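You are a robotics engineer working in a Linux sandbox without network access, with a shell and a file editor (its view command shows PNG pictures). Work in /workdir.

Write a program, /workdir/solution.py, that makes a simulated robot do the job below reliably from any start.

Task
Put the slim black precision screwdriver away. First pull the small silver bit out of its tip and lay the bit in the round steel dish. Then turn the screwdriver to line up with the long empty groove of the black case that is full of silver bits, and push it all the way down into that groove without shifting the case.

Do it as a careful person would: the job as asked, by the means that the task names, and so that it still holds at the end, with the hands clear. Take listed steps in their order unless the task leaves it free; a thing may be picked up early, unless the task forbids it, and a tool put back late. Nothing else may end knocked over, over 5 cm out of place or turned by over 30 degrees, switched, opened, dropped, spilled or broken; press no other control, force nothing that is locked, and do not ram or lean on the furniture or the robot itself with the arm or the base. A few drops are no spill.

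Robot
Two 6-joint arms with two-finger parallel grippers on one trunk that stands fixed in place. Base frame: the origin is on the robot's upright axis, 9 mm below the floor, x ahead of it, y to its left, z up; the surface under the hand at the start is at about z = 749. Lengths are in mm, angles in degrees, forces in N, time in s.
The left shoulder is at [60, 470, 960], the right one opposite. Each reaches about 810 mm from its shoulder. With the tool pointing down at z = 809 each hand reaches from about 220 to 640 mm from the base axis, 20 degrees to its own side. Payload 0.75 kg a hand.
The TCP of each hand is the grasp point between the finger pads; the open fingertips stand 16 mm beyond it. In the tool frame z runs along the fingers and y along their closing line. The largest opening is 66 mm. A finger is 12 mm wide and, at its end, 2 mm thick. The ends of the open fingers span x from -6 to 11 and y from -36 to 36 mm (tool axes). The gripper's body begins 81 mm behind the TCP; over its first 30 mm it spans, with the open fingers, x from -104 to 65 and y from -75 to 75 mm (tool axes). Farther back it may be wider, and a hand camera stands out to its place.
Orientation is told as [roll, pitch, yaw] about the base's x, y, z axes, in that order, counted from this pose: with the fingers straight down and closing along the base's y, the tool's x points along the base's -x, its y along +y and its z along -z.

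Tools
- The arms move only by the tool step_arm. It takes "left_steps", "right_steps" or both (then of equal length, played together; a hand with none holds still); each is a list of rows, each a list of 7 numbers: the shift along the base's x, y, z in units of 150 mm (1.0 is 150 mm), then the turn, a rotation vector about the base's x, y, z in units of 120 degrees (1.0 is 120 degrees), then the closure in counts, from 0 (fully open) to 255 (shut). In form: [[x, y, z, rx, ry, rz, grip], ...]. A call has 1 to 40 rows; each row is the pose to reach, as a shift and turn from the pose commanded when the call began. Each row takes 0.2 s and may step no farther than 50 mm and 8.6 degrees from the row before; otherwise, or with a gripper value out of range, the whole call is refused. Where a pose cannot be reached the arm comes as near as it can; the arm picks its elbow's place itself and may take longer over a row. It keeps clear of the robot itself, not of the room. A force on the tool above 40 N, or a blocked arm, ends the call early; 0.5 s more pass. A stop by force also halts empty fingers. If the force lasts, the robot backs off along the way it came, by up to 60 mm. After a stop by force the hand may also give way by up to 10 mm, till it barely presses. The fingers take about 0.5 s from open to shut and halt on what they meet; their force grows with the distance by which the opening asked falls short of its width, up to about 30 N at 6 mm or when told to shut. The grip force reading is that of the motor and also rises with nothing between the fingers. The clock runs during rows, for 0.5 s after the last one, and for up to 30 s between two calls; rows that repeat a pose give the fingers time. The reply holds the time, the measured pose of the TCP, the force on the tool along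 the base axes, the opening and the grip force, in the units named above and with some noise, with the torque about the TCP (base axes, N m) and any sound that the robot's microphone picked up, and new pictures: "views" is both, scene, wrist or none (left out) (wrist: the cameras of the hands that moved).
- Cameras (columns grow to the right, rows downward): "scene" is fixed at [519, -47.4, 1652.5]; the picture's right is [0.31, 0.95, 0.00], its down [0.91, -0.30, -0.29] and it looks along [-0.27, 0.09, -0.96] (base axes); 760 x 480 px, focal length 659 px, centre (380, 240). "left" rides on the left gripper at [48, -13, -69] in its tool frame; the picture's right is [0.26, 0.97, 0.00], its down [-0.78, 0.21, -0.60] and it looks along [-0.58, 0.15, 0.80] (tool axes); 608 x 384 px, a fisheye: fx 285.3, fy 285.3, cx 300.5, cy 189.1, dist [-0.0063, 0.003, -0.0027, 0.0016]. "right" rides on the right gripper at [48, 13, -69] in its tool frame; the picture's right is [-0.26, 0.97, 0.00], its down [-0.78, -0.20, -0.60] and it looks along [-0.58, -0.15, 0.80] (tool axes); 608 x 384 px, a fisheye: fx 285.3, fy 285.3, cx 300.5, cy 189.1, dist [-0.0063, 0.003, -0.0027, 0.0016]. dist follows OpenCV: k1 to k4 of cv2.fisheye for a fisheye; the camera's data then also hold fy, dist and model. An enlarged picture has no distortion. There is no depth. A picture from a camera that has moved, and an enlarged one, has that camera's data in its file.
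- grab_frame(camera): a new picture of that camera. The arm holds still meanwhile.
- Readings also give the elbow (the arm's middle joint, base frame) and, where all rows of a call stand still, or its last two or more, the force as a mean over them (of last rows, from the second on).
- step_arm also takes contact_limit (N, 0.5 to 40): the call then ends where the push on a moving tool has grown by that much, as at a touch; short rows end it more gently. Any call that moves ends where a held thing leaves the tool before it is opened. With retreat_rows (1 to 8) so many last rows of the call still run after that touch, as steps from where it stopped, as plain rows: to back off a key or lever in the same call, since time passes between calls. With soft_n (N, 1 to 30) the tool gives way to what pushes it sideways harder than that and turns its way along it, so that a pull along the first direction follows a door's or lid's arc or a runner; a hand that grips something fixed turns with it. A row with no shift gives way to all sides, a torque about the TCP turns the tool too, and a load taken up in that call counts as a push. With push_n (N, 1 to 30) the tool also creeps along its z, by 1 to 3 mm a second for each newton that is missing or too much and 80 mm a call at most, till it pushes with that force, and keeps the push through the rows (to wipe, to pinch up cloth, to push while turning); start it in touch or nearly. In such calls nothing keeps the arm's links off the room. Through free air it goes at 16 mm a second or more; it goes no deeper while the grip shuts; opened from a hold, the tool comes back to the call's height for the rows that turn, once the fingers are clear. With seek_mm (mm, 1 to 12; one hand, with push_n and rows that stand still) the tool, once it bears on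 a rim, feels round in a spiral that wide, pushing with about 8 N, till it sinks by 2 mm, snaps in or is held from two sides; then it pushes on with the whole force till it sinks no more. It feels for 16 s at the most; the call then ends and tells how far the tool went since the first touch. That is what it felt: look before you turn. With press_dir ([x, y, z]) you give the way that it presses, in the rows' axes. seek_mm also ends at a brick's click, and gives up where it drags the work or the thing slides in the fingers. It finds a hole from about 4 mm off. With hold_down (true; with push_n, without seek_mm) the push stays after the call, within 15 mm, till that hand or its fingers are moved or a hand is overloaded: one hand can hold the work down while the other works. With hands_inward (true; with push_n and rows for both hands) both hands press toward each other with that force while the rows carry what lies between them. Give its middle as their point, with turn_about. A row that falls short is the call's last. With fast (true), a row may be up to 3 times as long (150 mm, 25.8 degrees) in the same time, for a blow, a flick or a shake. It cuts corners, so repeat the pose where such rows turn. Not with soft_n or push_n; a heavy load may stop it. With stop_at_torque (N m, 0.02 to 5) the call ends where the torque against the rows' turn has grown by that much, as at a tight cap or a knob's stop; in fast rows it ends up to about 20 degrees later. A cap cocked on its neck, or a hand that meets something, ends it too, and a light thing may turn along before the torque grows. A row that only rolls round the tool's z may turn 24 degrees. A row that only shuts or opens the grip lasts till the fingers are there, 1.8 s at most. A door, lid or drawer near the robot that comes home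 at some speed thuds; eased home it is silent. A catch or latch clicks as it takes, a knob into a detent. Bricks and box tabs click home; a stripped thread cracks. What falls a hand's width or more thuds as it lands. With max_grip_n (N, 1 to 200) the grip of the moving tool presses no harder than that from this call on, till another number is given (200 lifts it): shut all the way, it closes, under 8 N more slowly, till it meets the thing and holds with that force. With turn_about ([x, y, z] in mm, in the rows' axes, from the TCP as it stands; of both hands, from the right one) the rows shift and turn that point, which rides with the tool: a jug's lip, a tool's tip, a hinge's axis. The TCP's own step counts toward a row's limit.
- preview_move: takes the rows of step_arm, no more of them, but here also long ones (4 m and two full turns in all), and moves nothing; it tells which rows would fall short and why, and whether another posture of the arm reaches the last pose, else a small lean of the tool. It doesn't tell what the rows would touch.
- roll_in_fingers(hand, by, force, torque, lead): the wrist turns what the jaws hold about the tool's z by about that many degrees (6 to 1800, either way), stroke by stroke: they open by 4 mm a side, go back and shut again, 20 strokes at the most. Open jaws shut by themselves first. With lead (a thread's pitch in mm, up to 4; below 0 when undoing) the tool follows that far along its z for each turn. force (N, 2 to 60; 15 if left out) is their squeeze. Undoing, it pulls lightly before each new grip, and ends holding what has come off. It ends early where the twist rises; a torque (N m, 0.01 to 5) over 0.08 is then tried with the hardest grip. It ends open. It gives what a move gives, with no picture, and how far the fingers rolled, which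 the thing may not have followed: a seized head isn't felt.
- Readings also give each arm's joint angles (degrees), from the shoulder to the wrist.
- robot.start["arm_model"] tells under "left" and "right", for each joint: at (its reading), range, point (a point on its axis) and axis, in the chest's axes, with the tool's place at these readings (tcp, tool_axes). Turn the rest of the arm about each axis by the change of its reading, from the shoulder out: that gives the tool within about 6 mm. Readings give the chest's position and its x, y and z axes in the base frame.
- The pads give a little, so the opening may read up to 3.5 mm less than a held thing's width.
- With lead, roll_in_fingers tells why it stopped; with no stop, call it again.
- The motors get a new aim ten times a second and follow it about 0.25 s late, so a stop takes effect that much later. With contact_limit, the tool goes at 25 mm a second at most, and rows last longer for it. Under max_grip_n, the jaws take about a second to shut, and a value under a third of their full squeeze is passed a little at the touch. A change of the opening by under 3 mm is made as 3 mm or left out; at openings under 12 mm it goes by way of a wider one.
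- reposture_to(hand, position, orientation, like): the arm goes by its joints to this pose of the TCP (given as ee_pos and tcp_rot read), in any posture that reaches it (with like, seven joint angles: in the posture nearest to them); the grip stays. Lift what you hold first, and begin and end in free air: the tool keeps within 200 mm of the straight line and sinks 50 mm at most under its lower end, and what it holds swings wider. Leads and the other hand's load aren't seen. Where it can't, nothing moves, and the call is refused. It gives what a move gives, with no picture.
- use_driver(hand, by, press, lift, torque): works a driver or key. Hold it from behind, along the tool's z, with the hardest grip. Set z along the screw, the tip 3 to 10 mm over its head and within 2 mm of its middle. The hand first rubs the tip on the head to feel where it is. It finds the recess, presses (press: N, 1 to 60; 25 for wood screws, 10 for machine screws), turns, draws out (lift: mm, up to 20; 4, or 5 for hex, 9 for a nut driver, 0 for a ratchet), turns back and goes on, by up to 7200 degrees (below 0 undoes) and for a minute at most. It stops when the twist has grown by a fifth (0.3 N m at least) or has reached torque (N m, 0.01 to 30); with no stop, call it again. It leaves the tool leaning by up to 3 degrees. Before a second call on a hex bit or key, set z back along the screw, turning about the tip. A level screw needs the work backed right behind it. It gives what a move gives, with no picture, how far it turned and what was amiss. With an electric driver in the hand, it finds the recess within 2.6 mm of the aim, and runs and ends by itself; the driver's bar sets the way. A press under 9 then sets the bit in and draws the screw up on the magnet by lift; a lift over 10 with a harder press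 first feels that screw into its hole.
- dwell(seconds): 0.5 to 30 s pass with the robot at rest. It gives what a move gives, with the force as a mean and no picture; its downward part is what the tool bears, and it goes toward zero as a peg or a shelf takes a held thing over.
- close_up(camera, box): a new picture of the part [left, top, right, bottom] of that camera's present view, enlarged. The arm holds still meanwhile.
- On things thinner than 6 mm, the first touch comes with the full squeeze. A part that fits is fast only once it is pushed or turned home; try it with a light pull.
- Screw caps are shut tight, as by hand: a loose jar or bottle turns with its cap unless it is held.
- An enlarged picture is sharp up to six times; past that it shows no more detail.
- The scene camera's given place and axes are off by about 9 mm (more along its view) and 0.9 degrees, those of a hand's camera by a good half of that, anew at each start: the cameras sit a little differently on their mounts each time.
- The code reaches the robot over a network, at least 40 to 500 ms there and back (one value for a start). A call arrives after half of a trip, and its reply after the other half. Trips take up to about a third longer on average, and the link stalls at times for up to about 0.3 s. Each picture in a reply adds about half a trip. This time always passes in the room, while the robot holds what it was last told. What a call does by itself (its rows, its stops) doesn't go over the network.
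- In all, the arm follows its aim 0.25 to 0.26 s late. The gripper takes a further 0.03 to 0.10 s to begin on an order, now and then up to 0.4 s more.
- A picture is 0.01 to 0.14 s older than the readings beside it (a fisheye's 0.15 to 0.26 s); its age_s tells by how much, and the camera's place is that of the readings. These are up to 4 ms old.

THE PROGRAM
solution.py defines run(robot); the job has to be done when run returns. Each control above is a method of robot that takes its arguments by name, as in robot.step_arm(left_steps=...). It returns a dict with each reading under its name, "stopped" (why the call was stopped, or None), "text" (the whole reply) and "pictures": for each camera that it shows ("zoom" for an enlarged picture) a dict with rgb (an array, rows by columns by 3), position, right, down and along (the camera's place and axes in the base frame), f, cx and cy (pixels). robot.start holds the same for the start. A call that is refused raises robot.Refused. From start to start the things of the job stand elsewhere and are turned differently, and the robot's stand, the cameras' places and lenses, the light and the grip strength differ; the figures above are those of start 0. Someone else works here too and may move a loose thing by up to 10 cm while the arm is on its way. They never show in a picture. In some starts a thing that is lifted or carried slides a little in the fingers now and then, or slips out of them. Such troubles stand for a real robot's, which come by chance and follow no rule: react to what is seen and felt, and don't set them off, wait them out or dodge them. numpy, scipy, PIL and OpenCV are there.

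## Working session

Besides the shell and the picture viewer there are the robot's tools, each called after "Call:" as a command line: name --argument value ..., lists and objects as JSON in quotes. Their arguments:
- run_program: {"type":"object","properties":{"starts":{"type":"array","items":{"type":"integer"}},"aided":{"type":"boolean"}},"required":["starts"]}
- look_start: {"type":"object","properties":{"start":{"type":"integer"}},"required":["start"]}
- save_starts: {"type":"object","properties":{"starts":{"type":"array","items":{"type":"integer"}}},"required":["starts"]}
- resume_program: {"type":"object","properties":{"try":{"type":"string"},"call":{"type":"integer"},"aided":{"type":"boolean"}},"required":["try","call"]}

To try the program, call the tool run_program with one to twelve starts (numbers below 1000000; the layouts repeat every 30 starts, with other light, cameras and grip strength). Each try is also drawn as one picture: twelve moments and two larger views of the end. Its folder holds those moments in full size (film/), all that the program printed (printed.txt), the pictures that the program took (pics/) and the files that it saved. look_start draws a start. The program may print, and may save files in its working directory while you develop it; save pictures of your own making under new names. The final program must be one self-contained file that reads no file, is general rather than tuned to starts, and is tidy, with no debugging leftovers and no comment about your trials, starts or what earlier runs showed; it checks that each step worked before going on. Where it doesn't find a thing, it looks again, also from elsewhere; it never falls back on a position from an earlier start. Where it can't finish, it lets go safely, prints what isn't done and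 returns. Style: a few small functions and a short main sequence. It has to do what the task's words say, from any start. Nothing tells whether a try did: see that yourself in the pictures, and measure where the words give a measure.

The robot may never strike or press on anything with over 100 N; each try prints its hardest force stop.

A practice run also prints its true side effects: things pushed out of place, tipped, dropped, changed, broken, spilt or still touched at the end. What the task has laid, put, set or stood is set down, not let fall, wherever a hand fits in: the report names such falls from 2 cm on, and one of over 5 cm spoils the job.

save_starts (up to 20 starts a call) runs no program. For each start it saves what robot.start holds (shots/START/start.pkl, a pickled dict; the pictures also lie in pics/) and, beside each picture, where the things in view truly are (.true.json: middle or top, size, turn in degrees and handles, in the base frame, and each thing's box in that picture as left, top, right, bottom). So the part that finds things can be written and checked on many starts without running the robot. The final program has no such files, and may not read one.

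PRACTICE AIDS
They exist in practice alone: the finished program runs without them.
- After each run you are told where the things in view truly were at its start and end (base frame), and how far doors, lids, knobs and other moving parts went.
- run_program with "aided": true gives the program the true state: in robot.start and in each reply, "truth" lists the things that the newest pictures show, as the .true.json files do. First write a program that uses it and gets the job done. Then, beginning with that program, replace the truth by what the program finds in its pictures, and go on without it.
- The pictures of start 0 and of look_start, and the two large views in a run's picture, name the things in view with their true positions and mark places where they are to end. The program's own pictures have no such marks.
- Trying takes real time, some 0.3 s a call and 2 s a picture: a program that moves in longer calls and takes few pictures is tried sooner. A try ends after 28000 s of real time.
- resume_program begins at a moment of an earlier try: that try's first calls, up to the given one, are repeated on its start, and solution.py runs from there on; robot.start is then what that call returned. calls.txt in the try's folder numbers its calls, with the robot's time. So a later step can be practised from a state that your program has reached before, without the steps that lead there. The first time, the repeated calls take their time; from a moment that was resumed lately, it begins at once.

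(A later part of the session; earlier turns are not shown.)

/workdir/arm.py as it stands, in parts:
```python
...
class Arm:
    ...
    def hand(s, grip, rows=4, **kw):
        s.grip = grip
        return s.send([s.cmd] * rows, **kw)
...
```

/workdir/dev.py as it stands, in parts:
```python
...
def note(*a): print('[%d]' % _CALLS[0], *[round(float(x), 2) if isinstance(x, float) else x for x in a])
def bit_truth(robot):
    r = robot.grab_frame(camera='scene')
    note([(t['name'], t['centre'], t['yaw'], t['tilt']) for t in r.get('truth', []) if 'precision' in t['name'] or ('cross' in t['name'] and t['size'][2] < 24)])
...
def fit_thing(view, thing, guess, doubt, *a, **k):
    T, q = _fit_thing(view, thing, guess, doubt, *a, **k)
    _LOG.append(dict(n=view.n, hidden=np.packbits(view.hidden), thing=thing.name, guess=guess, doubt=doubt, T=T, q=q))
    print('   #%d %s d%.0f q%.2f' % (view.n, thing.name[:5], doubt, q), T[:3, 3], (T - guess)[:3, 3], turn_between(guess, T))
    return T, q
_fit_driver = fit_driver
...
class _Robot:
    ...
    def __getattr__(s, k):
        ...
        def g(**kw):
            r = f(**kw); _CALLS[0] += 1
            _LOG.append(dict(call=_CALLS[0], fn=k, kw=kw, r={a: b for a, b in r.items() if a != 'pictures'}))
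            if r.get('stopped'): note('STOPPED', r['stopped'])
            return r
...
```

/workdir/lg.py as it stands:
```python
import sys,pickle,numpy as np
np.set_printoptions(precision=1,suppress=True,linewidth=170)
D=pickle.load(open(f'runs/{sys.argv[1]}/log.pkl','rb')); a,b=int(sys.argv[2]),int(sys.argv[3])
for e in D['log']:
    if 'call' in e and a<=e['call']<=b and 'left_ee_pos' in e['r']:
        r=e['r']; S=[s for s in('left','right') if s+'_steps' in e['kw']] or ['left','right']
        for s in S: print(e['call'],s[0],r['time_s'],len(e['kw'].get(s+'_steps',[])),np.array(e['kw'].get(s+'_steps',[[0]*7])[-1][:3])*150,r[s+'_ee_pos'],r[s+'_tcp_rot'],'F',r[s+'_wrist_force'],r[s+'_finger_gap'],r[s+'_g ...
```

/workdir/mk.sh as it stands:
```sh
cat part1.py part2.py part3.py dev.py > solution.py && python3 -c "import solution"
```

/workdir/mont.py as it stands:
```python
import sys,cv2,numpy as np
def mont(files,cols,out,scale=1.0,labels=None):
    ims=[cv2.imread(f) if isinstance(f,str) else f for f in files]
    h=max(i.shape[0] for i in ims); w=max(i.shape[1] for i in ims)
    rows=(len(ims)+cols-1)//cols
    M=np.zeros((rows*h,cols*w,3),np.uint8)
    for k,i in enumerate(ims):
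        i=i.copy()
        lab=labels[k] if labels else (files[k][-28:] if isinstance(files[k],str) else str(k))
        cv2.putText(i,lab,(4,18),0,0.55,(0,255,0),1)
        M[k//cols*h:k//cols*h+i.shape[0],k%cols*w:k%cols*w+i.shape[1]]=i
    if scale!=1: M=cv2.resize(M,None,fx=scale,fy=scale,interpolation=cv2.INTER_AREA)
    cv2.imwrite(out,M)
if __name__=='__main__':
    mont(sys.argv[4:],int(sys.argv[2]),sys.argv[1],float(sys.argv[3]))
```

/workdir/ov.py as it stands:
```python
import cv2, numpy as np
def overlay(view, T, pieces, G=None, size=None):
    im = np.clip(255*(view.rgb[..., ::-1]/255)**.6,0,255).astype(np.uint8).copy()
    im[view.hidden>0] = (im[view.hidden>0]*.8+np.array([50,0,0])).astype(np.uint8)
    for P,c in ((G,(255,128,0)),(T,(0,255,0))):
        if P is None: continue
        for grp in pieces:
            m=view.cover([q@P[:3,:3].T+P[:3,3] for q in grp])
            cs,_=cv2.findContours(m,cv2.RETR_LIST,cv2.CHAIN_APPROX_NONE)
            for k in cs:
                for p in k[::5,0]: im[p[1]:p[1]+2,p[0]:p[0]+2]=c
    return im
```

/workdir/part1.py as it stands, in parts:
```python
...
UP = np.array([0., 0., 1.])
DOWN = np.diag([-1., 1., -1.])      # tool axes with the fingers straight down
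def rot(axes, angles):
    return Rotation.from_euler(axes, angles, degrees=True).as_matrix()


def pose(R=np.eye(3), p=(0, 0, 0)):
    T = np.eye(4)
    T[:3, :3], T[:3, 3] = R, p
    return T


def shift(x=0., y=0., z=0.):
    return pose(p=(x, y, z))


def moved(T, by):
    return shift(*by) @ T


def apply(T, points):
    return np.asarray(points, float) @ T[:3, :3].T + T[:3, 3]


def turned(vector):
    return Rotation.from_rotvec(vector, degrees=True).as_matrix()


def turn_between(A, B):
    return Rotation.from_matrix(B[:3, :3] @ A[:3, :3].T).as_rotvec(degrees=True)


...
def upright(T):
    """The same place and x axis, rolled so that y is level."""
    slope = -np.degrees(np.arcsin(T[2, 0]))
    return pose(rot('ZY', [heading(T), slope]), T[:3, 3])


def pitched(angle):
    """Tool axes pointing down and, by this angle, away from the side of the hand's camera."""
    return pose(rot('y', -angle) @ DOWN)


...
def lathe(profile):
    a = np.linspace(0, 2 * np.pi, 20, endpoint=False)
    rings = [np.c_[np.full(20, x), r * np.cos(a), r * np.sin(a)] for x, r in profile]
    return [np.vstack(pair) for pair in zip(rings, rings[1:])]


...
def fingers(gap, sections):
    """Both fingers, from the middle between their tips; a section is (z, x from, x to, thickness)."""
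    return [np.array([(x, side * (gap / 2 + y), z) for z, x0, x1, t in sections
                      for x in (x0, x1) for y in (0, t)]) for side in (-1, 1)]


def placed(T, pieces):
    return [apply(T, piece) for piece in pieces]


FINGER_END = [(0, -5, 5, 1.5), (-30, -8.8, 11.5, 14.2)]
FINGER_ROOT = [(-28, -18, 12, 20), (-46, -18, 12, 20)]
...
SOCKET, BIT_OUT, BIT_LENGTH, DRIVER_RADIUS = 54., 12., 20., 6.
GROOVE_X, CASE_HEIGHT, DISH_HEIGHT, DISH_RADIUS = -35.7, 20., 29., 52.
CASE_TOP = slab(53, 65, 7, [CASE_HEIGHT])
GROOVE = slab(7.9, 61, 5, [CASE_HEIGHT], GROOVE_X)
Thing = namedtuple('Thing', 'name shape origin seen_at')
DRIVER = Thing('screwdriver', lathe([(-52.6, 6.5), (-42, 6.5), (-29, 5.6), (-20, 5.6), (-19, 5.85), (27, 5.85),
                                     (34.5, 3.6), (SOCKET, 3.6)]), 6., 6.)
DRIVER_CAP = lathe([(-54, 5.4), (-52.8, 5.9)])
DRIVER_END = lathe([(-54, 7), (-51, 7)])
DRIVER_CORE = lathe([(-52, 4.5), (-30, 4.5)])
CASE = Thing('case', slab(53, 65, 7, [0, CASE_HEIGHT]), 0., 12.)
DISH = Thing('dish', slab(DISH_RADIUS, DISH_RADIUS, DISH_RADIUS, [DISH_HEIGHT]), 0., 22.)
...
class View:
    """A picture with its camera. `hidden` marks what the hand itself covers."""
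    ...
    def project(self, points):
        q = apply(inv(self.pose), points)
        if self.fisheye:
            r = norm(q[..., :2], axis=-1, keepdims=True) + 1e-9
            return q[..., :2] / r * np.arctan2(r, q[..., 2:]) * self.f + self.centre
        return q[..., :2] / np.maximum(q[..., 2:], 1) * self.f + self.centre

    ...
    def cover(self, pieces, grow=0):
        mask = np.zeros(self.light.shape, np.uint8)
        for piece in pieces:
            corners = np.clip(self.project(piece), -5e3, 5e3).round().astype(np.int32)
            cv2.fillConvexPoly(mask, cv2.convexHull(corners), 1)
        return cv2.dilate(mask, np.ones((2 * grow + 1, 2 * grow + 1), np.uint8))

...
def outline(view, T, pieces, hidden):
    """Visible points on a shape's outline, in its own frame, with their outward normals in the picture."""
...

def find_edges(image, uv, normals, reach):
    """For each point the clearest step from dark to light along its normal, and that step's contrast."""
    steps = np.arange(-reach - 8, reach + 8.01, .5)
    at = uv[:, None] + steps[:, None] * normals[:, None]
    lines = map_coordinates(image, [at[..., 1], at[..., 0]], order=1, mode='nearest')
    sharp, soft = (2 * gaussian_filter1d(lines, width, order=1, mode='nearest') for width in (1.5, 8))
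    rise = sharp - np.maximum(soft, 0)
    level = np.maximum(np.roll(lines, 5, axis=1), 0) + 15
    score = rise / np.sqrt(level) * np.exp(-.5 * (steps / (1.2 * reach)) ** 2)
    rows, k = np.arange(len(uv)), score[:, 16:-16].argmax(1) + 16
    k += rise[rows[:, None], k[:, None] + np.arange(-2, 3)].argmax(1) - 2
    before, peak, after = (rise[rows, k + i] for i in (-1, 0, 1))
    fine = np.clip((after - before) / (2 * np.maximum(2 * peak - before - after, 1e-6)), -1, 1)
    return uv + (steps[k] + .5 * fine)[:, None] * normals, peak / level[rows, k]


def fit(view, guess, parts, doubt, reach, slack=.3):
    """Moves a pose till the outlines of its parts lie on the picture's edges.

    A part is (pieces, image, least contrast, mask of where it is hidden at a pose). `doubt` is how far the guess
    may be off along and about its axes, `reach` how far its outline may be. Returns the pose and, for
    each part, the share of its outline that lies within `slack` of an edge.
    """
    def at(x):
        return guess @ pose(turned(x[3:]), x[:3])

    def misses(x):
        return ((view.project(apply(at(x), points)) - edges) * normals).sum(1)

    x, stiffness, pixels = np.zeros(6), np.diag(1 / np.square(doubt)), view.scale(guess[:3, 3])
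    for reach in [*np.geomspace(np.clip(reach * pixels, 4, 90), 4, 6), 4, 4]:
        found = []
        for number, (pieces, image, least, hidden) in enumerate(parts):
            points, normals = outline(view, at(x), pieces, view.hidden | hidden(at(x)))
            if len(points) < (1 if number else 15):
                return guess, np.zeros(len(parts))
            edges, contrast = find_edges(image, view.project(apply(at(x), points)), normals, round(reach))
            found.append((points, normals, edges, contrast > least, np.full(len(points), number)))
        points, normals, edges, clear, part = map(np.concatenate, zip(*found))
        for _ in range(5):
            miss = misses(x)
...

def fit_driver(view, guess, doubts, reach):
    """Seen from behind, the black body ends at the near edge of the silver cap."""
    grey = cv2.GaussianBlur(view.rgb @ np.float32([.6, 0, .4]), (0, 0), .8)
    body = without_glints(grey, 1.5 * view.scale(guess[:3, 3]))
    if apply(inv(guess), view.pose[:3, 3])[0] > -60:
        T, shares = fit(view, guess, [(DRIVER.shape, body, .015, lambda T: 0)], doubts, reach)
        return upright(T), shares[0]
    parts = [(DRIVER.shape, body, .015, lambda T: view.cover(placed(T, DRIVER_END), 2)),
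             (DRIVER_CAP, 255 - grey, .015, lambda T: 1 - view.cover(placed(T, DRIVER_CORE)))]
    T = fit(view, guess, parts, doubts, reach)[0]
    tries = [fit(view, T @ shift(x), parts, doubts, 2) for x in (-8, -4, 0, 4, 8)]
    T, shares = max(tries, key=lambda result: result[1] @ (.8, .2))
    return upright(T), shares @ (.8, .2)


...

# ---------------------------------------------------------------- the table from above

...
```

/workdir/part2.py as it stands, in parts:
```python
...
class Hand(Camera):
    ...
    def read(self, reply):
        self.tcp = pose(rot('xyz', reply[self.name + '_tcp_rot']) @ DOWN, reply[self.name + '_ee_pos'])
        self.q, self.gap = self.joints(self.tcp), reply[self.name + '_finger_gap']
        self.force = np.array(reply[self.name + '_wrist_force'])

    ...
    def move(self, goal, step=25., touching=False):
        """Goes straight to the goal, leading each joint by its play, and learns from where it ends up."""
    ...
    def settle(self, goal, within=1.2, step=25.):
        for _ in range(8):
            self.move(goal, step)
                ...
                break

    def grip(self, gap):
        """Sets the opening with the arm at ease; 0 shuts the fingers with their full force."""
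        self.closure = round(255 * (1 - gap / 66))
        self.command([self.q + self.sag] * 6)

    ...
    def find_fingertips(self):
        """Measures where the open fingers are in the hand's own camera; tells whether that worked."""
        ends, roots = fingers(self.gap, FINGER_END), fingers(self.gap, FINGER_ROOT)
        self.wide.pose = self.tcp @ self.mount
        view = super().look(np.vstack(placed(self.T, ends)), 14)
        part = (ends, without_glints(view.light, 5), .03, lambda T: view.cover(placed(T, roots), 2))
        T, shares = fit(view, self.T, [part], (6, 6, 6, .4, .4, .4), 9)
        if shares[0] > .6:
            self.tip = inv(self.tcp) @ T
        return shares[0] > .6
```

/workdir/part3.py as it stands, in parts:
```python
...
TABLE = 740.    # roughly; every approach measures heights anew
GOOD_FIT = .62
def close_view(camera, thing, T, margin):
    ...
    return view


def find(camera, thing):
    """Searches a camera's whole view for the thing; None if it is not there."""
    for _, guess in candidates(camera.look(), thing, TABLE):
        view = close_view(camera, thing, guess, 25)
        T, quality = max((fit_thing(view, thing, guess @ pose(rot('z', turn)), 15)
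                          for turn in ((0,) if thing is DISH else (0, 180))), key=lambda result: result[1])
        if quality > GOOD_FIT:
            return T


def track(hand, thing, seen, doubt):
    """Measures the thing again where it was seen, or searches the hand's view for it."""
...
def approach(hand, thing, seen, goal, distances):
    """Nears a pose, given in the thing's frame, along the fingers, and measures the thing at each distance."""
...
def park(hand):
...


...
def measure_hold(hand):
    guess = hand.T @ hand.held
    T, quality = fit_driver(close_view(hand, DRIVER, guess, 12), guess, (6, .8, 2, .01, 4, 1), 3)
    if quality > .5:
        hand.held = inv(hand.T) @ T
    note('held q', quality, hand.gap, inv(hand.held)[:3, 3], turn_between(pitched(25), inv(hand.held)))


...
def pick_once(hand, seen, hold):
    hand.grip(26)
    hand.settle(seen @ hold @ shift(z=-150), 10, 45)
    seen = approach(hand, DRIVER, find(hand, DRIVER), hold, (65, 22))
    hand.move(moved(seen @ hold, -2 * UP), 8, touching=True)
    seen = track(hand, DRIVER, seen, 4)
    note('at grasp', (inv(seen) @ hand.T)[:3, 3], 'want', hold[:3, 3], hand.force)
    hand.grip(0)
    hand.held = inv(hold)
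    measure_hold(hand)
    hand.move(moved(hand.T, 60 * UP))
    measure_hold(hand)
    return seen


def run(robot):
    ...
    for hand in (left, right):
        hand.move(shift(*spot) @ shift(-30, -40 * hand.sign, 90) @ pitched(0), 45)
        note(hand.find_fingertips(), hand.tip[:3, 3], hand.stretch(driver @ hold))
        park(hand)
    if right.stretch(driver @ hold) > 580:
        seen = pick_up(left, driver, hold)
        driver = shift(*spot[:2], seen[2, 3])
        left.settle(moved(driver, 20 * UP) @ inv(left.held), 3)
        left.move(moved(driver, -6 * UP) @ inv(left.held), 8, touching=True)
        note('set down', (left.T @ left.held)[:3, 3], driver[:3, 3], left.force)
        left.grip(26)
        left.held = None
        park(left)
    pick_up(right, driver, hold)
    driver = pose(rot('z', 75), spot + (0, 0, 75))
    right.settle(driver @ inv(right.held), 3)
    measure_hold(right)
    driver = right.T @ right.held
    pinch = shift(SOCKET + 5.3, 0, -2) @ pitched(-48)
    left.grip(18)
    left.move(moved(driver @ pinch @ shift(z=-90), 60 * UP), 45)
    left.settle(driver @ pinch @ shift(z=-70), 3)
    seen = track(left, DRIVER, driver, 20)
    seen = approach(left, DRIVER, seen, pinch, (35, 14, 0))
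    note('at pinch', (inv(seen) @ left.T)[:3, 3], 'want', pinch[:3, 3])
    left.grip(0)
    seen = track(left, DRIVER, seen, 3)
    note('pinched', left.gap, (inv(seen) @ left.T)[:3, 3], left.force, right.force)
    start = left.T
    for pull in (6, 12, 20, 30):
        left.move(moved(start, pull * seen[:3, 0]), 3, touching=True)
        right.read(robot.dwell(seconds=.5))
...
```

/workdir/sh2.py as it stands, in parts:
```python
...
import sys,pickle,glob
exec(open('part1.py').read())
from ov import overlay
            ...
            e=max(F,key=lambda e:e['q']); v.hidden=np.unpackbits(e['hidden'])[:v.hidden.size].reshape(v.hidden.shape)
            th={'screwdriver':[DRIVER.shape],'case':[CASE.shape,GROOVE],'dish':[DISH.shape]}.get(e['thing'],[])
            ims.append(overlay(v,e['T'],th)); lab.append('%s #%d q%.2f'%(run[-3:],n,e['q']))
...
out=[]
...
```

View /workdir/v/a.png

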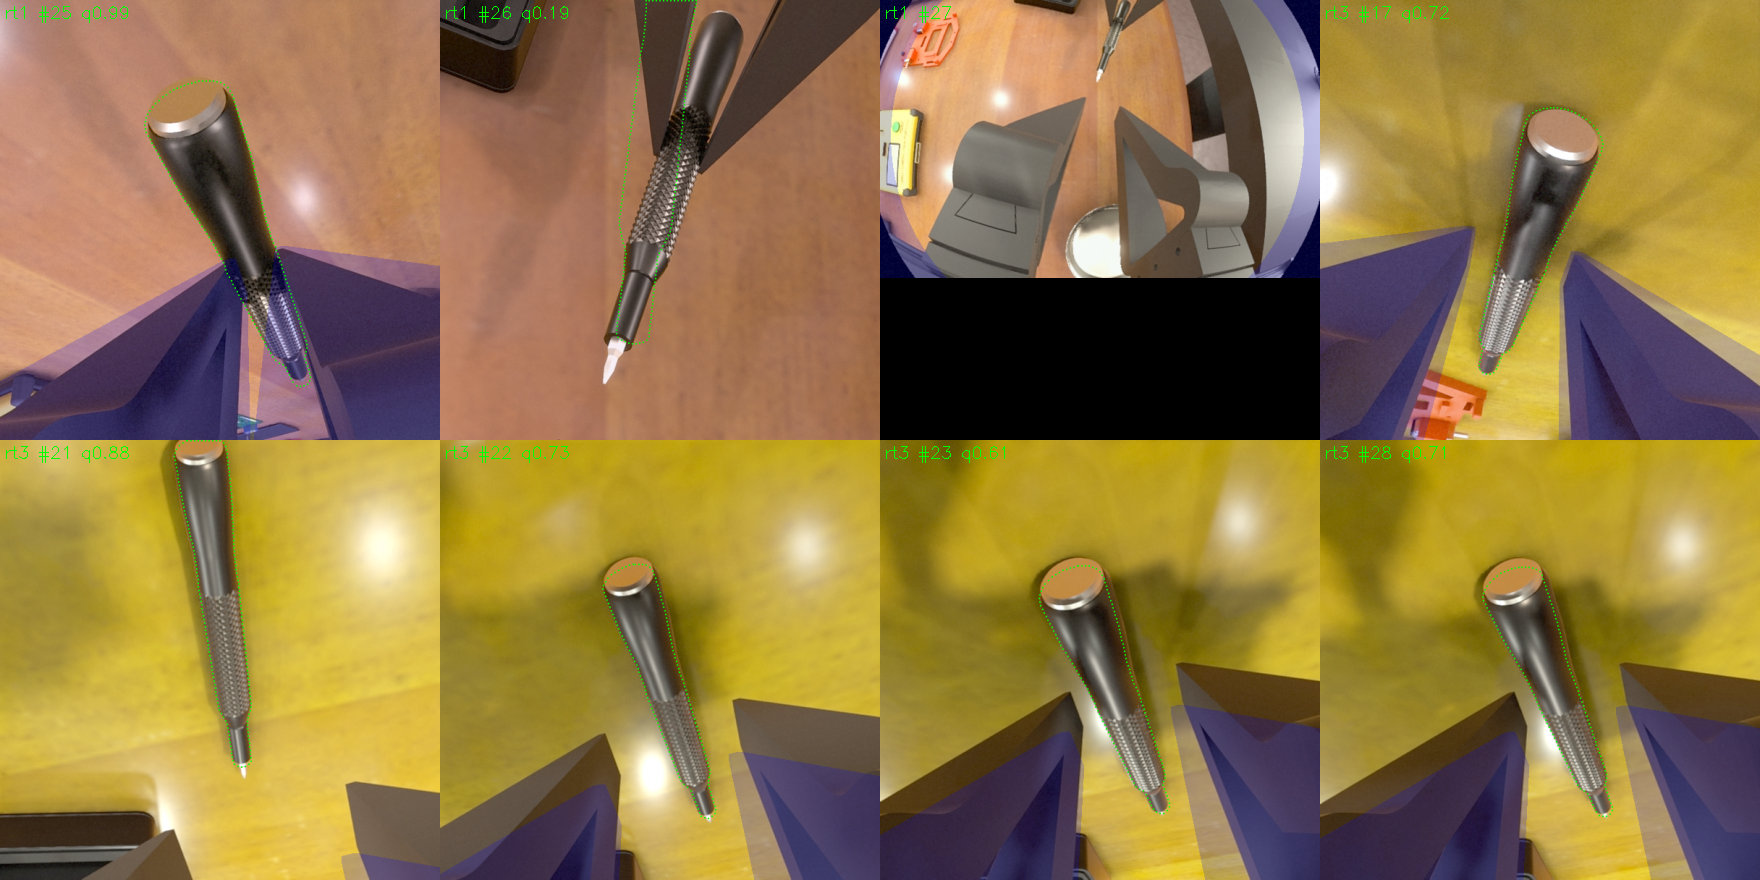

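```bash
cd /workdir && python3 - <<'EOF'
s=open('part1.py').read()
old=s[s.index("def find_edges"):s.index("# ---------------------------------------------------------------- the table from above")]
new='''def find_edges(image, uv, normals, reach):
    """For each point the sharpest step from dark to light along its normal, and that step's contrast."""
    steps = np.arange(-reach - 8, reach + 8.01, .5)
    u, v = np.moveaxis(uv[:, None] + steps[:, None] * normals[:, None], -1, 0)
    lines = np.dstack([map_coordinates(channel, [v, u], order=1, mode='nearest') for channel in cv2.split(image)])
    sharp, soft = (2 * gaussian_filter1d(lines, width, 1, order=1, mode='nearest') for width in (1.5, 8))
    size = np.sqrt((sharp ** 2).mean(2)) + 1e-6
    rise = (size - np.sqrt((soft ** 2).mean(2))) * (1 + sharp.mean(2) / size) / 2
    level = np.maximum(np.roll(lines.mean(2), 5, axis=1), 0) + 15
    score = rise / np.sqrt(level) * np.exp(-.5 * (steps / (1.2 * reach)) ** 2)
    rows, k = np.arange(len(uv)), score[:, 16:-16].argmax(1) + 16
    k += rise[rows[:, None], k[:, None] + np.arange(-2, 3)].argmax(1) - 2
    before, peak, after = (rise[rows, k + i] for i in (-1, 0, 1))
    fine = np.clip((after - before) / (2 * np.maximum(2 * peak - before - after, 1e-6)), -1, 1)
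    return uv + (steps[k] + .5 * fine)[:, None] * normals, peak / level[rows, k]


# A dark shape in an image; `hidden` gives, for a pose, the mask of where its outline cannot be seen.
Part = namedtuple('Part', 'pieces image least_contrast hidden', defaults=[lambda T: 0])


def rough_fit(view, guess, parts, doubt, blur):
    """Of many small shifts and turns of the guess, the one whose outlines best follow the picture's slopes."""
    tries = np.random.default_rng(0).uniform(-1, 1, (5000, 6)) * doubt * (1.7, 1.7, 1.7, .7, .7, 1)
    score = 0
    for part in parts:
        points, normals = outline(view, guess, part.pieces, view.hidden | part.hidden(guess))
        points, normals = points[::len(points) // 70 + 1], normals[::len(points) // 70 + 1]
        smooth = cv2.GaussianBlur(np.log(np.atleast_3d(part.image).mean(2).clip(0) + 20), (0, 0), blur)
        slope = np.dstack(np.gradient(smooth)[::-1]) * blur * (1 - view.hidden[..., None])
        uv = view.project(apply(guess, points + tries[:, None, :3] + np.cross(np.radians(tries[:, None, 3:]), points)))
        u, v = np.moveaxis(np.clip(uv + 1.5, 0, np.array(smooth.shape[::-1]) + 1).astype(int), -1, 0)
        score += np.tanh(5 * (np.pad(slope, ((1, 1), (1, 1), (0, 0)))[v, u] * normals).sum(2)).sum(1)
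    return tries[np.argmax(score)]


def fit(view, guess, parts, doubt, slack=.3, rough=True):
    """Moves a pose till the outlines of its parts lie on the picture's edges.

    `doubt` is how far the guess may be off along and about its axes. Returns the pose and, for each
    part, the share of its outline that lies within `slack` of an edge.
    """
    def at(x):
        return guess @ pose(turned(x[3:]), x[:3])

    def misses(x):
        return ((view.project(apply(at(x), points)) - edges) * normals).sum(1)

    pixels, stiffness = view.scale(guess[:3, 3]), np.diag(1 / np.square(doubt))
    reach = np.clip(max(doubt[:3]) * pixels / (3 if rough else 6), 6, 40)
    x = rough_fit(view, guess, parts, doubt, reach / 3) if rough else np.zeros(6)
    for reach in [*np.geomspace(reach, 4, 6), 4, 4]:
        found = []
        for number, part in enumerate(parts):
            points, normals = outline(view, at(x), part.pieces, view.hidden | part.hidden(at(x)))
            if len(points) < (1 if number else 15):
                return guess, np.zeros(len(parts))
            edges, contrast = find_edges(part.image, view.project(apply(at(x), points)), normals, round(reach))
            found.append((points, normals, edges, contrast > part.least_contrast, np.full(len(points), number)))
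        points, normals, edges, clear, numbers = map(np.concatenate, zip(*found))
        for _ in range(5):
            miss = misses(x)
            slopes = np.array([(misses(x + .01 * step) - miss) / .01 for step in np.eye(6)])
            scale = max(.8, reach / 4)
            weights = clear / (1 + (miss / scale) ** 2) / (2.5 * scale) ** 2
            x = x - np.linalg.solve(slopes * weights @ slopes.T + stiffness, slopes @ (weights * miss) + stiffness @ x)
    good = clear & (abs(misses(x)) < max(1.6, slack * pixels))
    return at(x), np.array([good[numbers == number].mean() for number in range(len(parts))])


def without_glints(image, size):
    """The picture without bright specks narrower than so many pixels."""
    size = int(np.clip(size, 2, 14)) | 1
    return cv2.morphologyEx(image, cv2.MORPH_OPEN, np.ones((size, size), np.uint8))


def greyness(rgb):
    return 1 - (rgb[..., 0] - rgb[..., 2]) / (rgb[..., 0] + rgb[..., 2] + 30)


def colourfulness(view):
    return np.clip(1 - greyness(cv2.GaussianBlur(view.rgb, (0, 0), 1.2)), 0, .25) * 400


def fit_driver(view, guess, doubt, covered=()):
    """Seen from behind, the black body ends at the near edge of the silver cap."""
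    rgb = cv2.GaussianBlur(view.rgb, (0, 0), .8)
    behind = not covered and apply(inv(guess), view.pose[:3, 3])[0] < -60
    parts = [Part(DRIVER.shape, without_glints(rgb, 1.5 * view.scale(guess[:3, 3])), .015,
                  lambda T: view.cover(placed(T, DRIVER_END if behind else covered), 2))]
    if behind:
        parts.append(Part(DRIVER_CAP, 255 - rgb, .015, lambda T: 1 - view.cover(placed(T, DRIVER_CORE))))
    T, shares = fit(view, guess, parts, np.multiply(doubt, (1, 1, 1, .001, 1, 1)))
    return upright(T), .8 * shares[0] + .2 * shares[-1]


def fit_driver_front(view, guess, doubt):
    return fit_driver(view, guess, doubt, DRIVER_HOLD)


def fit_dish(view, guess, doubt):
    T, shares = fit(view, guess, [Part(DISH.shape, colourfulness(view), .015)], np.minimum(doubt, (99, 99, 99, 1, 1, 1)), 2)
    return T, shares[0]


def fit_case(view, guess, doubt):
    """First by its grey top, since the walls mirror the table; then by its outline and the groove."""
    top = Part(CASE_TOP, without_glints(colourfulness(view), 7), .035)
    box = Part(CASE.shape, without_glints(view.light, 5 * view.scale(guess[:3, 3])), .025)
    groove = Part(GROOVE, cv2.GaussianBlur(view.rgb.mean(2), (0, 0), 1.2), .008)
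    T, shares = fit(view, fit(view, guess, [top], doubt)[0], [box, groove], doubt, .8, rough=False)
    return T, shares.prod() ** .5


def fit_thing(view, thing, guess, doubt):
    """The thing's pose in a close picture, `doubt` mm or so from the guess, and how well it fits, from 0 to 1."""
    fitter = fit_driver if thing is DRIVER else fit_driver_front if thing is FRONT else fit_case if thing is CASE else fit_dish
    return fitter(view, guess, (doubt, doubt, doubt, min(doubt / 3, 4), min(doubt / 3, 4), doubt / 2))


'''
s=s.replace(old,new)
s=s.replace("CASE = Thing(","""DRIVER_HOLD = lathe([(-60, 30), (-15, 30), (4, 9)])
FRONT = Thing('front', lathe([(0, 6), (SOCKET + BIT_OUT, 6)]), 6., 6.)
CASE = Thing(""")
open('part1.py','w').write(s)
s=open('part2.py').read()
s=s.replace("part = (ends,","part = Part(ends,").replace("(6, 6, 6, .4, .4, .4), 9)","(8, 8, 8, .4, .4, .4))").replace("placed(self.T, ends)), 14)","placed(self.T, ends)), 16)")
open('part2.py','w').write(s)
s=open('part3.py').read()
s=s.replace("(6, .8, 2, .01, 4, 1), 3)","(6, .8, 2, 1, 4, 1))").replace("track(left, DRIVER,","track(left, FRONT,").replace("approach(left, DRIVER,","approach(left, FRONT,")
open('part3.py','w').write(s)
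s=open('dev.py').read()
s=s.replace("def fit_driver(view, guess, doubts, reach):\n    T, q = _fit_driver(view, guess, doubts, reach)","def fit_driver(view, guess, doubts, *a):\n    T, q = _fit_driver(view, guess, doubts, *a)")
open('dev.py','w').write(s)
s=open('sh2.py').read()
s=s.replace("{'screwdriver':[DRIVER.shape],","{'screwdriver':[DRIVER.shape],'front':[DRIVER.shape],")
open('sh2.py','w').write(s)
EOF
cat > refit.py <<'EOF'
# python3 refit.py RUN n n-n ... : refits logged pictures with the present part1
import sys,pickle,time
exec(open('part1.py').read())
from ov import overlay
from mont import mont
np.set_printoptions(precision=1,suppress=True,linewidth=170)
ims=[];lab=[]
for a in sys.argv[1:]:
    if '_' in a: run=a; D=pickle.load(open(f'runs/{a}/log.pkl','rb')); continue
    front=a.endswith('f'); a=a.rstrip('f')
    for n in (range(int(a.split('-')[0]),int(a.split('-')[1])+1) if '-' in a else [int(a)]):
        F=[e for e in D['log'] if e.get('n')==n]
        if not F: continue
        v=View(D['pics'][n]['pic']); e=max(F,key=lambda e:e['q']); v.hidden=np.unpackbits(e['hidden'])[:v.hidden.size].reshape(v.hidden.shape)
        th=FRONT if front else {'screwdriver':DRIVER,'front':FRONT,'case':CASE,'dish':DISH}[e['thing']]; t0=time.time()
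        T,q=fit_thing(v,th,e['guess'],e['doubt']) if np.isscalar(e['doubt']) else fit_driver(v,e['guess'],(6,.8,2,1,4,1))
        print(run,n,th.name[:5],'q %.2f -> %.2f'%(e['q'],q),T[:3,3],(T-e['T'])[:3,3],turn_between(np.eye(4),upright(T) if 0 else T),'%.2fs'%(time.time()-t0))
        ims.append(cv2.resize(overlay(v,T,[CASE.shape,GROOVE] if th is CASE else [DRIVER.shape if th is FRONT else th.shape]),(440,440*v.rgb.shape[0]//v.rgb.shape[1]),interpolation=cv2.INTER_AREA)); lab.append('%s #%d q%.2f'%(run[-3:],n,q))
mont(ims[:12],4,'v/a.png',1,lab)
EOF
python3 refit.py 012_start1 4-8 13-25 26f 012_start3 4-8 14-32; python3 - <<'EOF'
exec(open('/workdir/part1.py').read())
import pickle
np.set_printoptions(precision=1,suppress=True,linewidth=170)
for run in ('012_start1','012_start3'):
    D=pickle.load(open(f'/workdir/runs/{run}/log.pkl','rb')); C={e['call']:e['r'] for e in D['log'] if 'call' in e}
    for n,s in ((10,'left'),(11,'right')):
        v=View(D['pics'][n]['pic']); r=C[D['pics'][n]['call']-1]; T=pose(rot('xyz',r[s+'_tcp_rot'])@DOWN,r[s+'_ee_pos'])
        ends,roots=fingers(r[s+'_finger_gap'],FINGER_END),fingers(r[s+'_finger_gap'],FINGER_ROOT)
        F,sh=fit(v,T@shift(z=16),[Part(ends,without_glints(v.light,5),.03,lambda T:v.cover(placed(T,roots),2))],(8,8,8,.4,.4,.4))
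        print(run,s,(inv(T)@F)[:3,3],turn_between(T,F),'%.2f'%sh[0])
EOF
```

```text
012_start1 4 screw q 1.00 -> 0.99 [455.2   9.1 764.2] [ 3.7  0.2 -7.2] [-0.1  3.2  2.1] 0.21s
012_start1 6 case q 0.99 -> 0.99 [ 397.7 -142.1  736.4] [ 0. -0. -0.] [  0.3   0.6 -18.1] 0.14s
012_start1 8 dish q 1.00 -> 1.00 [329.2 251.8 754. ] [-0.  0.  0.] [ 0.2  0.4 -0.1] 0.10s
012_start1 13 screw q 0.80 -> 0.80 [480.2   5.6 751.6] [ 0.2 -0.  -0.3] [-0.   1.   5.6] 0.17s
012_start1 14 screw q 0.89 -> 0.89 [478.2   5.8 748.8] [-0.  0.  0.] [-0.1  1.6  5.8] 0.17s
012_start1 15 screw q 0.85 -> 0.86 [478.6   7.7 746.2] [ 0.  0. -0.] [-0.   0.7  6.1] 0.17s
012_start1 16 screw q 0.86 -> 0.80 [477.3   8.2 746.4] [-0.9 -0.   0.3] [-0.   0.5  6. ] 0.16s
012_start1 17 screw q 0.81 -> 0.76 [478.8   7.7 744.4] [0.3 0.1 0.3] [-0.1  1.9  6.5] 0.15s
012_start1 19 screw q 0.84 -> 0.83 [473.3  11.7 752.6] [ 0.3 -0.  -0.3] [-0.1  1.1  5.2] 0.17s
012_start1 20 screw q 0.89 -> 0.89 [472.1  12.7 749. ] [-0. -0.  0.] [-0.1  1.6  5.4] 0.17s
012_start1 21 screw q 0.83 -> 0.81 [471.6  14.5 747.4] [-0.  0.  0.] [-0.   1.   5.5] 0.17s
012_start1 22 screw q 0.87 -> 0.83 [471.5  15.4 746.3] [ 0. -0. -0.] [-0.   0.6  5.5] 0.17s
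012_start1 23 screw q 0.80 -> 0.76 [471.5  12.8 744. ] [0.4 0.2 0.3] [-0.1  2.8  5.4] 0.15s
012_start1 24 screw q 0.95 -> 0.90 [469.3  12.1 806. ] [-1.1 -0.2 -0.3] [-0.1  2.8  4.9] 0.16s
012_start1 25 screw q 0.99 -> 0.92 [340.4  21.1 814.4] [-0.3 -0.9  0.1] [ 0.5 -0.7 75.1] 0.16s
012_start1 26 front q 0.19 -> 0.89 [334.   25.7 802.1] [-10.3  -3.6 -20.2] [ 1.3 -1.9 68.3] 0.14s
012_start3 4 screw q 0.99 -> 1.00 [493.2  33.  753.3] [ 1.5  0.3 -3.1] [-0.2  2.8  7.5] 0.18s
012_start3 6 case q 0.97 -> 0.97 [ 451.4 -122.5  724.5] [ 0. -0. -0.] [  0.5   0.1 -12.3] 0.14s
012_start3 8 dish q 1.00 -> 1.00 [355.2 236.3 733.6] [-0. -0.  0.] [ 0.1  0.1 -0. ] 0.10s
012_start3 14 screw q 0.85 -> 0.90 [497.6  38.  733.5] [-0.3 -0.1  0.5] [-0.5  5.5 10.9] 0.17s
012_start3 15 screw q 0.80 -> 0.88 [504.   37.5 734.1] [-0.1 -0.   0.2] [-0.5  5.3 11.2] 0.17s
012_start3 16 screw q 0.74 -> 0.87 [507.6  38.  733.4] [-0.4 -0.2  0.5] [-0.4  4.5 11.3] 0.17s
012_start3 17 screw q 0.72 -> 0.83 [508.7  38.3 733.3] [-0.5 -0.3  0.5] [-0.4  3.8 11.3] 0.16s
012_start3 18 screw q 0.72 -> 0.75 [509.2  37.8 733. ] [-0.4 -0.1  0.4] [-0.4  3.7 11.5] 0.17s
012_start3 19 screw q 0.92 -> 0.91 [508.2  35.4 794.6] [-0.  0. -0.] [-0.4  4.2 11.4] 0.16s
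012_start3 21 screw q 0.88 -> 0.00 [304.   3. 746.] [-14.    2.6  26.1] [  0.   0. -10.] 0.10s
012_start3 22 screw q 0.73 -> 0.72 [324.   -3.  720.8] [-1.5  0.5  1.6] [ 0.2  2.6 -9.1] 0.18s
012_start3 23 screw q 0.61 -> 0.70 [328.1  -4.2 721.7] [-0.1  0.   0.2] [ 0.2  2.4 -9. ] 0.17s
012_start3 26 screw q 0.90 -> 0.59 [295.8   3.2 762.1] [-21.8   2.7  42.6] [ 0.7  8.4 -8.9] 0.20s
012_start3 27 screw q 0.73 -> 0.77 [321.2  -1.7 724.4] [-0.4  0.1  0.5] [ 0.4  4.5 -9.6] 0.19s
012_start3 28 screw q 0.71 -> 0.74 [325.5  -3.1 723.4] [-2.5  1.   2.2] [ 0.3  3.3 -9.4] 0.17s
012_start3 30 screw q 0.90 -> 0.61 [295.9   5.2 761.5] [-22.1   2.9  41.8] [ 0.8  9.8 -9.7] 0.21s
012_start3 31 screw q 0.77 -> 0.80 [321.4  -0.3 724.2] [-0.4  0.1  0.5] [  0.4   4.6 -10.4] 0.19s
012_start3 32 screw q 0.70 -> 0.48 [318.3   1.8 731.9] [-10.9   4.2  10.4] [  0.8   8.  -11.8] 0.18s
012_start1 left [-3.6  3.5 26.1] [ 0.3 -0.  -0.2] 0.92
012_start1 right [ 3.9  0.4 17. ] [-0.1  0.1  0. ] 0.91
012_start3 left [-2.9 -3.9 20.1] [0.1 0.1 0.1] 1.00
012_start3 right [ 7.1  2.7 24.7] [-0.2  0.1  0.1] 0.92
```

```bash
cd /workdir && python3 - <<'EOF'
s=open('part1.py').read()
s=s.replace("    return tries[np.argmax(score)]","    return tries[np.argmax(score * (1 - .02 * ((tries / doubt) ** 2).sum(1)))]")
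open('part1.py','w').write(s)
s=open('part2.py').read()
s=s.replace("    def grip(self, gap):",'''    def touch_down(self, goal, most):
        """Goes to the goal and on down in small steps till something holds the hand back; tells whether it did."""
        for depth in np.arange(0, most, 3):
            before = self.T[2, 3]
            self.move(moved(goal, -depth * UP), 8, touching=True)
            note('   down', depth, self.T[2, 3] - before, self.T[2, 3] - goal[2, 3] + depth, self.force)
            if before - self.T[2, 3] < 1 and self.T[2, 3] - goal[2, 3] + depth > 4:
                return True
        return False

    def grip(self, gap):''')
open('part2.py','w').write(s)
s=open('part3.py').read()
old=s[s.index("        T, quality = max((fit_thing"):s.index("        if quality > GOOD_FIT:\n            return T")]
s=s.replace(old,'''        ray = guess[:3, 3] - view.pose[:3, 3]
        T, quality = max((fit_thing(view, thing, moved(guess @ pose(rot('z', turn)), ray * rise / ray[2]), 12)
                          for turn in ((0,) if thing is DISH else (0, 180)) for rise in (0, -22, 22)),
                         key=lambda result: result[1])
''')
s=s.replace("    hand.move(moved(seen @ hold, -2 * UP), 8, touching=True)\n","    hand.touch_down(seen @ hold, 15)\n")
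s=s.replace("left.move(moved(driver, -6 * UP) @ inv(left.held), 8, touching=True)","left.touch_down(moved(driver, 6 * UP) @ inv(left.held), 24)")
s=s.replace("seen = track(left, FRONT, driver, 20)","seen = track(left, FRONT, driver, 15)")
s+='''    place = pose(rot('z', np.degrees(np.arctan2(*(dish[:3, 3] - left.shoulder)[1::-1])) + 120), (0, 0, 2)) @ pitched(-20)
    dish = shift(*dish[:2, 3], TABLE)
    left.settle(dish @ place @ shift(z=-150), 10, 45)
    dish = shift(*find(left, DISH)[:3, 3])
    left.settle(dish @ place @ shift(z=-70), 5)
    dish = shift(*track(left, DISH, dish, 8)[:3, 3])
    left.touch_down(moved(dish @ place, 18 * UP), 45)
    note('in dish', left.gap, (left.T - dish)[:3, 3])
    left.grip(14)
    left.move(left.T @ shift(z=-70))
    close_view(left, DISH, dish, 5)
    park(left)
    close_view(scene, DISH, dish, 25)
    seat = shift(GROOVE_X, 0, 24) @ pose(rot('z', 90))
    case = case if case[0, 0] > 0 else None
    right.settle(case @ seat @ inv(right.held) @ shift(z=-150), 10, 45)
    case = approach(right, CASE, find(right, CASE), seat @ inv(right.held), (65, 25, 10))
    right.touch_down(moved(case @ seat @ inv(right.held), 3 * UP), 24)
    case = track(right, CASE, case, 3)
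    note('over groove', (inv(case) @ right.T @ right.held)[:3, 3])
    bit_truth(robot)
    right.grip(17)
    right.held = None
    bit_truth(robot)
    right.move(right.T @ shift(z=-60))
    case = track(right, CASE, case, 8)
    right.grip(0)
    push = shift(GROOVE_X, 0, 26) @ pose(rot('z', 90)) @ pitched(25)
    case = approach(right, CASE, case, push, (25, 8))
    right.touch_down(case @ push, 24)
    start = right.T
    for depth in (8, 12, 16, 20):
        right.move(moved(start, -depth * UP), 4, touching=True)
        case = track(right, CASE, case, 3)
        note('press', depth, (inv(case) @ right.T)[:3, 3], right.force)
        bit_truth(robot)
        if right.force[2] > 30:
            break
    right.move(right.T @ shift(z=-70))
    track(right, CASE, case, 8)
    park(right)
    close_view(scene, CASE, case, 25)
'''
open('part3.py','w').write(s)
s=open('dev.py').read()
s=s.replace("    print('   #%d %s d%.0f","    if doubt != 12 or q > .6: print('   #%d %s d%.0f")
s=s.replace("            if r.get('stopped'):","            for l in r.get('text', '').split('\\n'):\n                if any(w in l for w in ('sound', 'heard', 'click', 'thud', 'microphone')): note('SOUND', l)\n            if r.get('stopped'):")
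open('dev.py','w').write(s)
EOF
sh mk.sh
```

```text
(no output)
```

Call:
run_program --starts '[1]' --aided true

```text
start 1: the program ran to its end; ended at 131 s after 93 calls; force stops 0; side effects: driver is still touched; picture: runs/013_start1/film.png
truly, at the start (base frame, mm): precision screwdriver middle [478.0, 7.0, 744.0], turned 3.0 degrees; steel parts dish middle [342.0, 250.0, 752.0], turned 93.0 degrees; bit case groove top [380.0, -135.0, 744.0], turned 163.0 degrees; nut socket bit middle [385.0, -191.0, 758.0], turned 163.0 degrees; nut socket bit middle [399.0, -195.0, 758.0], turned 163.0 degrees; thick hex bit middle [388.0, -181.0, 758.0], turned 163.0 degrees; nut socket bit middle [413.0, -199.0, 758.0], turned 163.0 degrees; thick hex bit middle [402.0, -185.0, 758.0], turned 163.0 degrees; thin hex bit middle [391.0, -170.0, 758.0], turned 163.0 degrees; thin hex bit middle [405.0, -174.0, 758.0], turned 163.0 degrees; nut socket bit middle [427.0, -204.0, 758.0], turned 163.0 degrees; flat-tip bit middle [394.0, -160.0, 758.0], turned 163.0 degrees; thick hex bit middle [416.0, -189.0, 758.0], turned 163.0 degrees; nut socket bit middle [401.0, -139.0, 758.0], turned 163.0 degrees; pointed bit middle [398.0, -149.0, 758.0], turned 163.0 degrees; nut socket bit middle [415.0, -143.0, 758.0], turned 163.0 degrees
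truly, at the end (base frame, mm): precision screwdriver middle [379.0, -142.0, 767.0], turned 89.0 degrees; steel parts dish middle [341.0, 250.0, 752.0], turned 93.0 degrees; bit case groove top [380.0, -135.0, 744.0], turned 163.0 degrees; flat-tip bit middle [394.0, -160.0, 758.0], turned 163.0 degrees; pointed bit middle [398.0, -149.0, 758.0], turned 163.0 degrees; thin hex bit middle [391.0, -170.0, 758.0], turned 163.0 degrees; thick hex bit middle [388.0, -181.0, 758.0], turned 163.0 degrees; flat-tip bit middle [408.0, -164.0, 758.0], turned 163.0 degrees; pointed bit middle [412.0, -154.0, 758.0], turned 163.0 degrees; thin hex bit middle [405.0, -174.0, 758.0], turned 163.0 degrees; nut socket bit middle [385.0, -191.0, 758.0], turned 163.0 degrees; thick hex bit middle [402.0, -185.0, 758.0], turned 163.0 degrees; bit case middle [414.0, -146.0, 747.0], turned 163.0 degrees; nut socket bit middle [399.0, -195.0, 758.0], turned 163.0 degrees; flat-tip bit middle [422.0, -168.0, 758.0], turned 163.0 degrees; pointed bit middle [425.0, -158.0, 758.0], turned 163.0 degrees
 [ 6.  -1.9 -6.8]
   #21 front d7 q0.94 [333.5  28.3 802.8] [ 2.1  1.8 -0.2] [ 1.1 -0.4 -0.4]
   #22 front d4 q0.92 [333.9  28.2 803.2] [ 0.5 -0.1  0.4] [-0.1  0.1 -0.1]
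   #23 front d4 q0.91 [333.9  27.4 803. ] [-0.  -0.7 -0.1] [-0.3  0.1 -0. ]
[47] at pinch [60.2  0.8 -2.4] want [59.3  0.  -2. ]
   #24 front d3 q0.92 [333.5  27.3 802.9] [-0.4 -0.1 -0.1] [-0.   0.   0.1]
[49] pinched 0.0 [60.4  0.4 -2.5] [-6.5  4.2 -1.2] [12.4 17.6 -7. ]
[51] pull 6 0.0 [ 5.4 -1.9 -0.7] [-0.   0.3  0. ] [ 11.8 -10.1  -7. ] [11.8 17.4 -6.7]
[54] pull 12 0.0 [11.2 -1.1 -2.1] [-0.   0.3  0. ] [ 13.5 -10.6  -8.5] [12.2 17.  -6.4]
[57] pull 20 0.0 [18.8 -1.  -2.4] [-0.   0.3  0. ] [ 13.  -10.7  -7.4] [12.6 17.5 -6.6]
[60] pull 30 0.0 [29.  -0.2 -1.8] [-0.   0.3  0. ] [10.1 -9.6 -8.7] [10.6 17.7 -6.3]
[62] [('precision screwdriver', [342.0, 24.0, 817.0], -119.0, 87), ('cross-head bit', [360.0, 77.0, 819.0], -119.0, 87)]
   #29 in hand
[65] held q 0.91 11.3 [-4.7 -0.4 -5.9] [ 0.4  0.5 -0.3]
   #31 dish d12 q1.00 [335.1 258.4 726.4] [ -1.9  -4.1 -13.6] [1.3 0.2 0.1]
   #31 dish d12 q1.00 [335.1 258.3 726.4] [-0.8 -2.2  8.4] [1.3 0.2 0.1]
   #31 dish d12 q1.00 [335.1 258.4 726.4] [ -3.   -6.1 -35.6] [1.4 0.2 0. ]
   #32 dish d8 q1.00 [336.  254.3 726.4] [ 0.9 -4.  -0. ] [1.1 0.2 0. ]
[72]    down 0 -48.8 -1.39 [-9.4  6.1  6.6]
[73]    down 3 -2.6 -0.99 [-9.6  4.5  6.8]
[74]    down 6 -1.47 0.53 [-3.4  1.9 10.4]
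[75]    down 9 -0.1 3.43 [-12.1   8.5  16.5]
[76]    down 12 -0.11 6.33 [-17.9  11.4  25.8]
[76] in dish 0.0 [ 0.6  0.5 14.3]
   #36 case d12 q0.76 [ 411.8 -145.8  729.3] [ -0.2  -0.3 -10.7] [-3.1 -2.1  1.7]
   #36 case d12 q0.76 [ 411.8 -145.8  729.3] [-10.3 -12.1  11.3] [-3.1 -2.   1.8]
   #36 case d12 q0.78 [ 410.7 -146.   731.3] [  8.8  11.3 -30.7] [-2.4 -0.8  2.1]
   #37 case d14 q0.81 [ 410.  -140.2  721.5] [-0.7  5.8 -9.8] [-2.1  2.1  0.6]
   #38 case d9 q0.20 [ 409.5 -137.6  714.9] [-0.5  2.6 -6.6] [1.4 1.4 0.4]
Traceback (most recent call last):
  File "solution.py", line 734, in run
    try: _run(_Robot(robot))
         ~~~~^^^^^^^^^^^^^^^
  File "solution.py", line 668, in run
    case = approach(right, CASE, find(right, CASE), seat @ inv(right.held), (65, 25, 10))
  File "solution.py", line 556, in approach
    seen = track(hand, thing, seen, min(2 + norm((hand.T - before)[:3, 3]) / 8, 15))
  File "solution.py", line 547, in track
    raise Trouble(f'the {hand.name} hand lost sight of the {thing.name}')
<run_path>.Trouble: the right hand lost sight of the case
```

```bash
cd /workdir && python3 sh2.py 4 440 013_start1 23 24 25 27 32 33 34 36 37 38 && python3 lg.py 013_start1 45 58 | cut -c1-150 | grep ' l '; grep -n "down\|STOP\|held" runs/013_start1/printed.txt | head
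```

```text
46 l 70.7 3 [-2.7 -8.9 -9.6] [363.6, 94.8, 831.7] [0.2, 39.3, 68.4] F [-11.1, 10.0, 4.1] 18.3 0.2 []
48 l 72.8 6 [0.5 1.  5.8] [363.5, 94.8, 831.5] [0.2, 39.2, 68.5] F [-6.5, 4.2, -1.2] 0.0 23.9 []
50 l 74.8 5 [2.2 6.8 6.6] [367.2, 99.2, 831.6] [0.0, 39.3, 68.5] F [11.8, -10.1, -7.0] 0.0 24.1 []
51 l 75.9 0 [0 0 0] [367.2, 99.2, 831.6] [0.0, 39.3, 68.5] F [11.0, -10.0, -7.3] 0.0 23.5 []
53 l 77.7 5 [2.2 5.3 1.1] [368.8, 105.0, 831.0] [0.3, 39.2, 68.6] F [13.5, -10.6, -8.5] 0.0 24.0 []
54 l 78.8 0 [0 0 0] [368.8, 105.0, 831.0] [0.3, 39.2, 68.6] F [13.1, -11.4, -8.5] 0.0 23.9 []
56 l 80.9 6 [2.9 7.7 0.9] [371.4, 112.1, 831.8] [0.3, 39.3, 68.7] F [13.0, -10.7, -7.4] 0.0 24.4 []
57 l 82.0 0 [0 0 0] [371.4, 112.1, 831.8] [0.3, 39.3, 68.7] F [13.4, -10.9, -8.9] 0.0 24.7 []
20:[27]    down 0 -22.34 1.01 [-17.3 -22.7   7. ]
21:[28]    down 3 -1.09 2.91 [-15.6 -22.6   7.2]
22:[29]    down 6 0.02 5.94 [0.4 0.4 7.8]
26:[32] held q 0.74 11.3 [-5.9  0.7 -2.7] [ 0.2 -1.9 -0. ]
28:[34] held q 0.93 11.3 [-4.7  0.  -4.2] [ 0.1 -1.7 -0. ]
30:[37] held q 0.99 11.3 [-5.3 -0.3 -5.2] [ 0.4 -0.4 -0.2]
44:[65] held q 0.91 11.3 [-4.7 -0.4 -5.9] [ 0.4  0.5 -0.3]
49:[72]    down 0 -48.8 -1.39 [-9.4  6.1  6.6]
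50:[73]    down 3 -2.6 -0.99 [-9.6  4.5  6.8]
51:[74]    down 6 -1.47 0.53 [-3.4  1.9 10.4]
```

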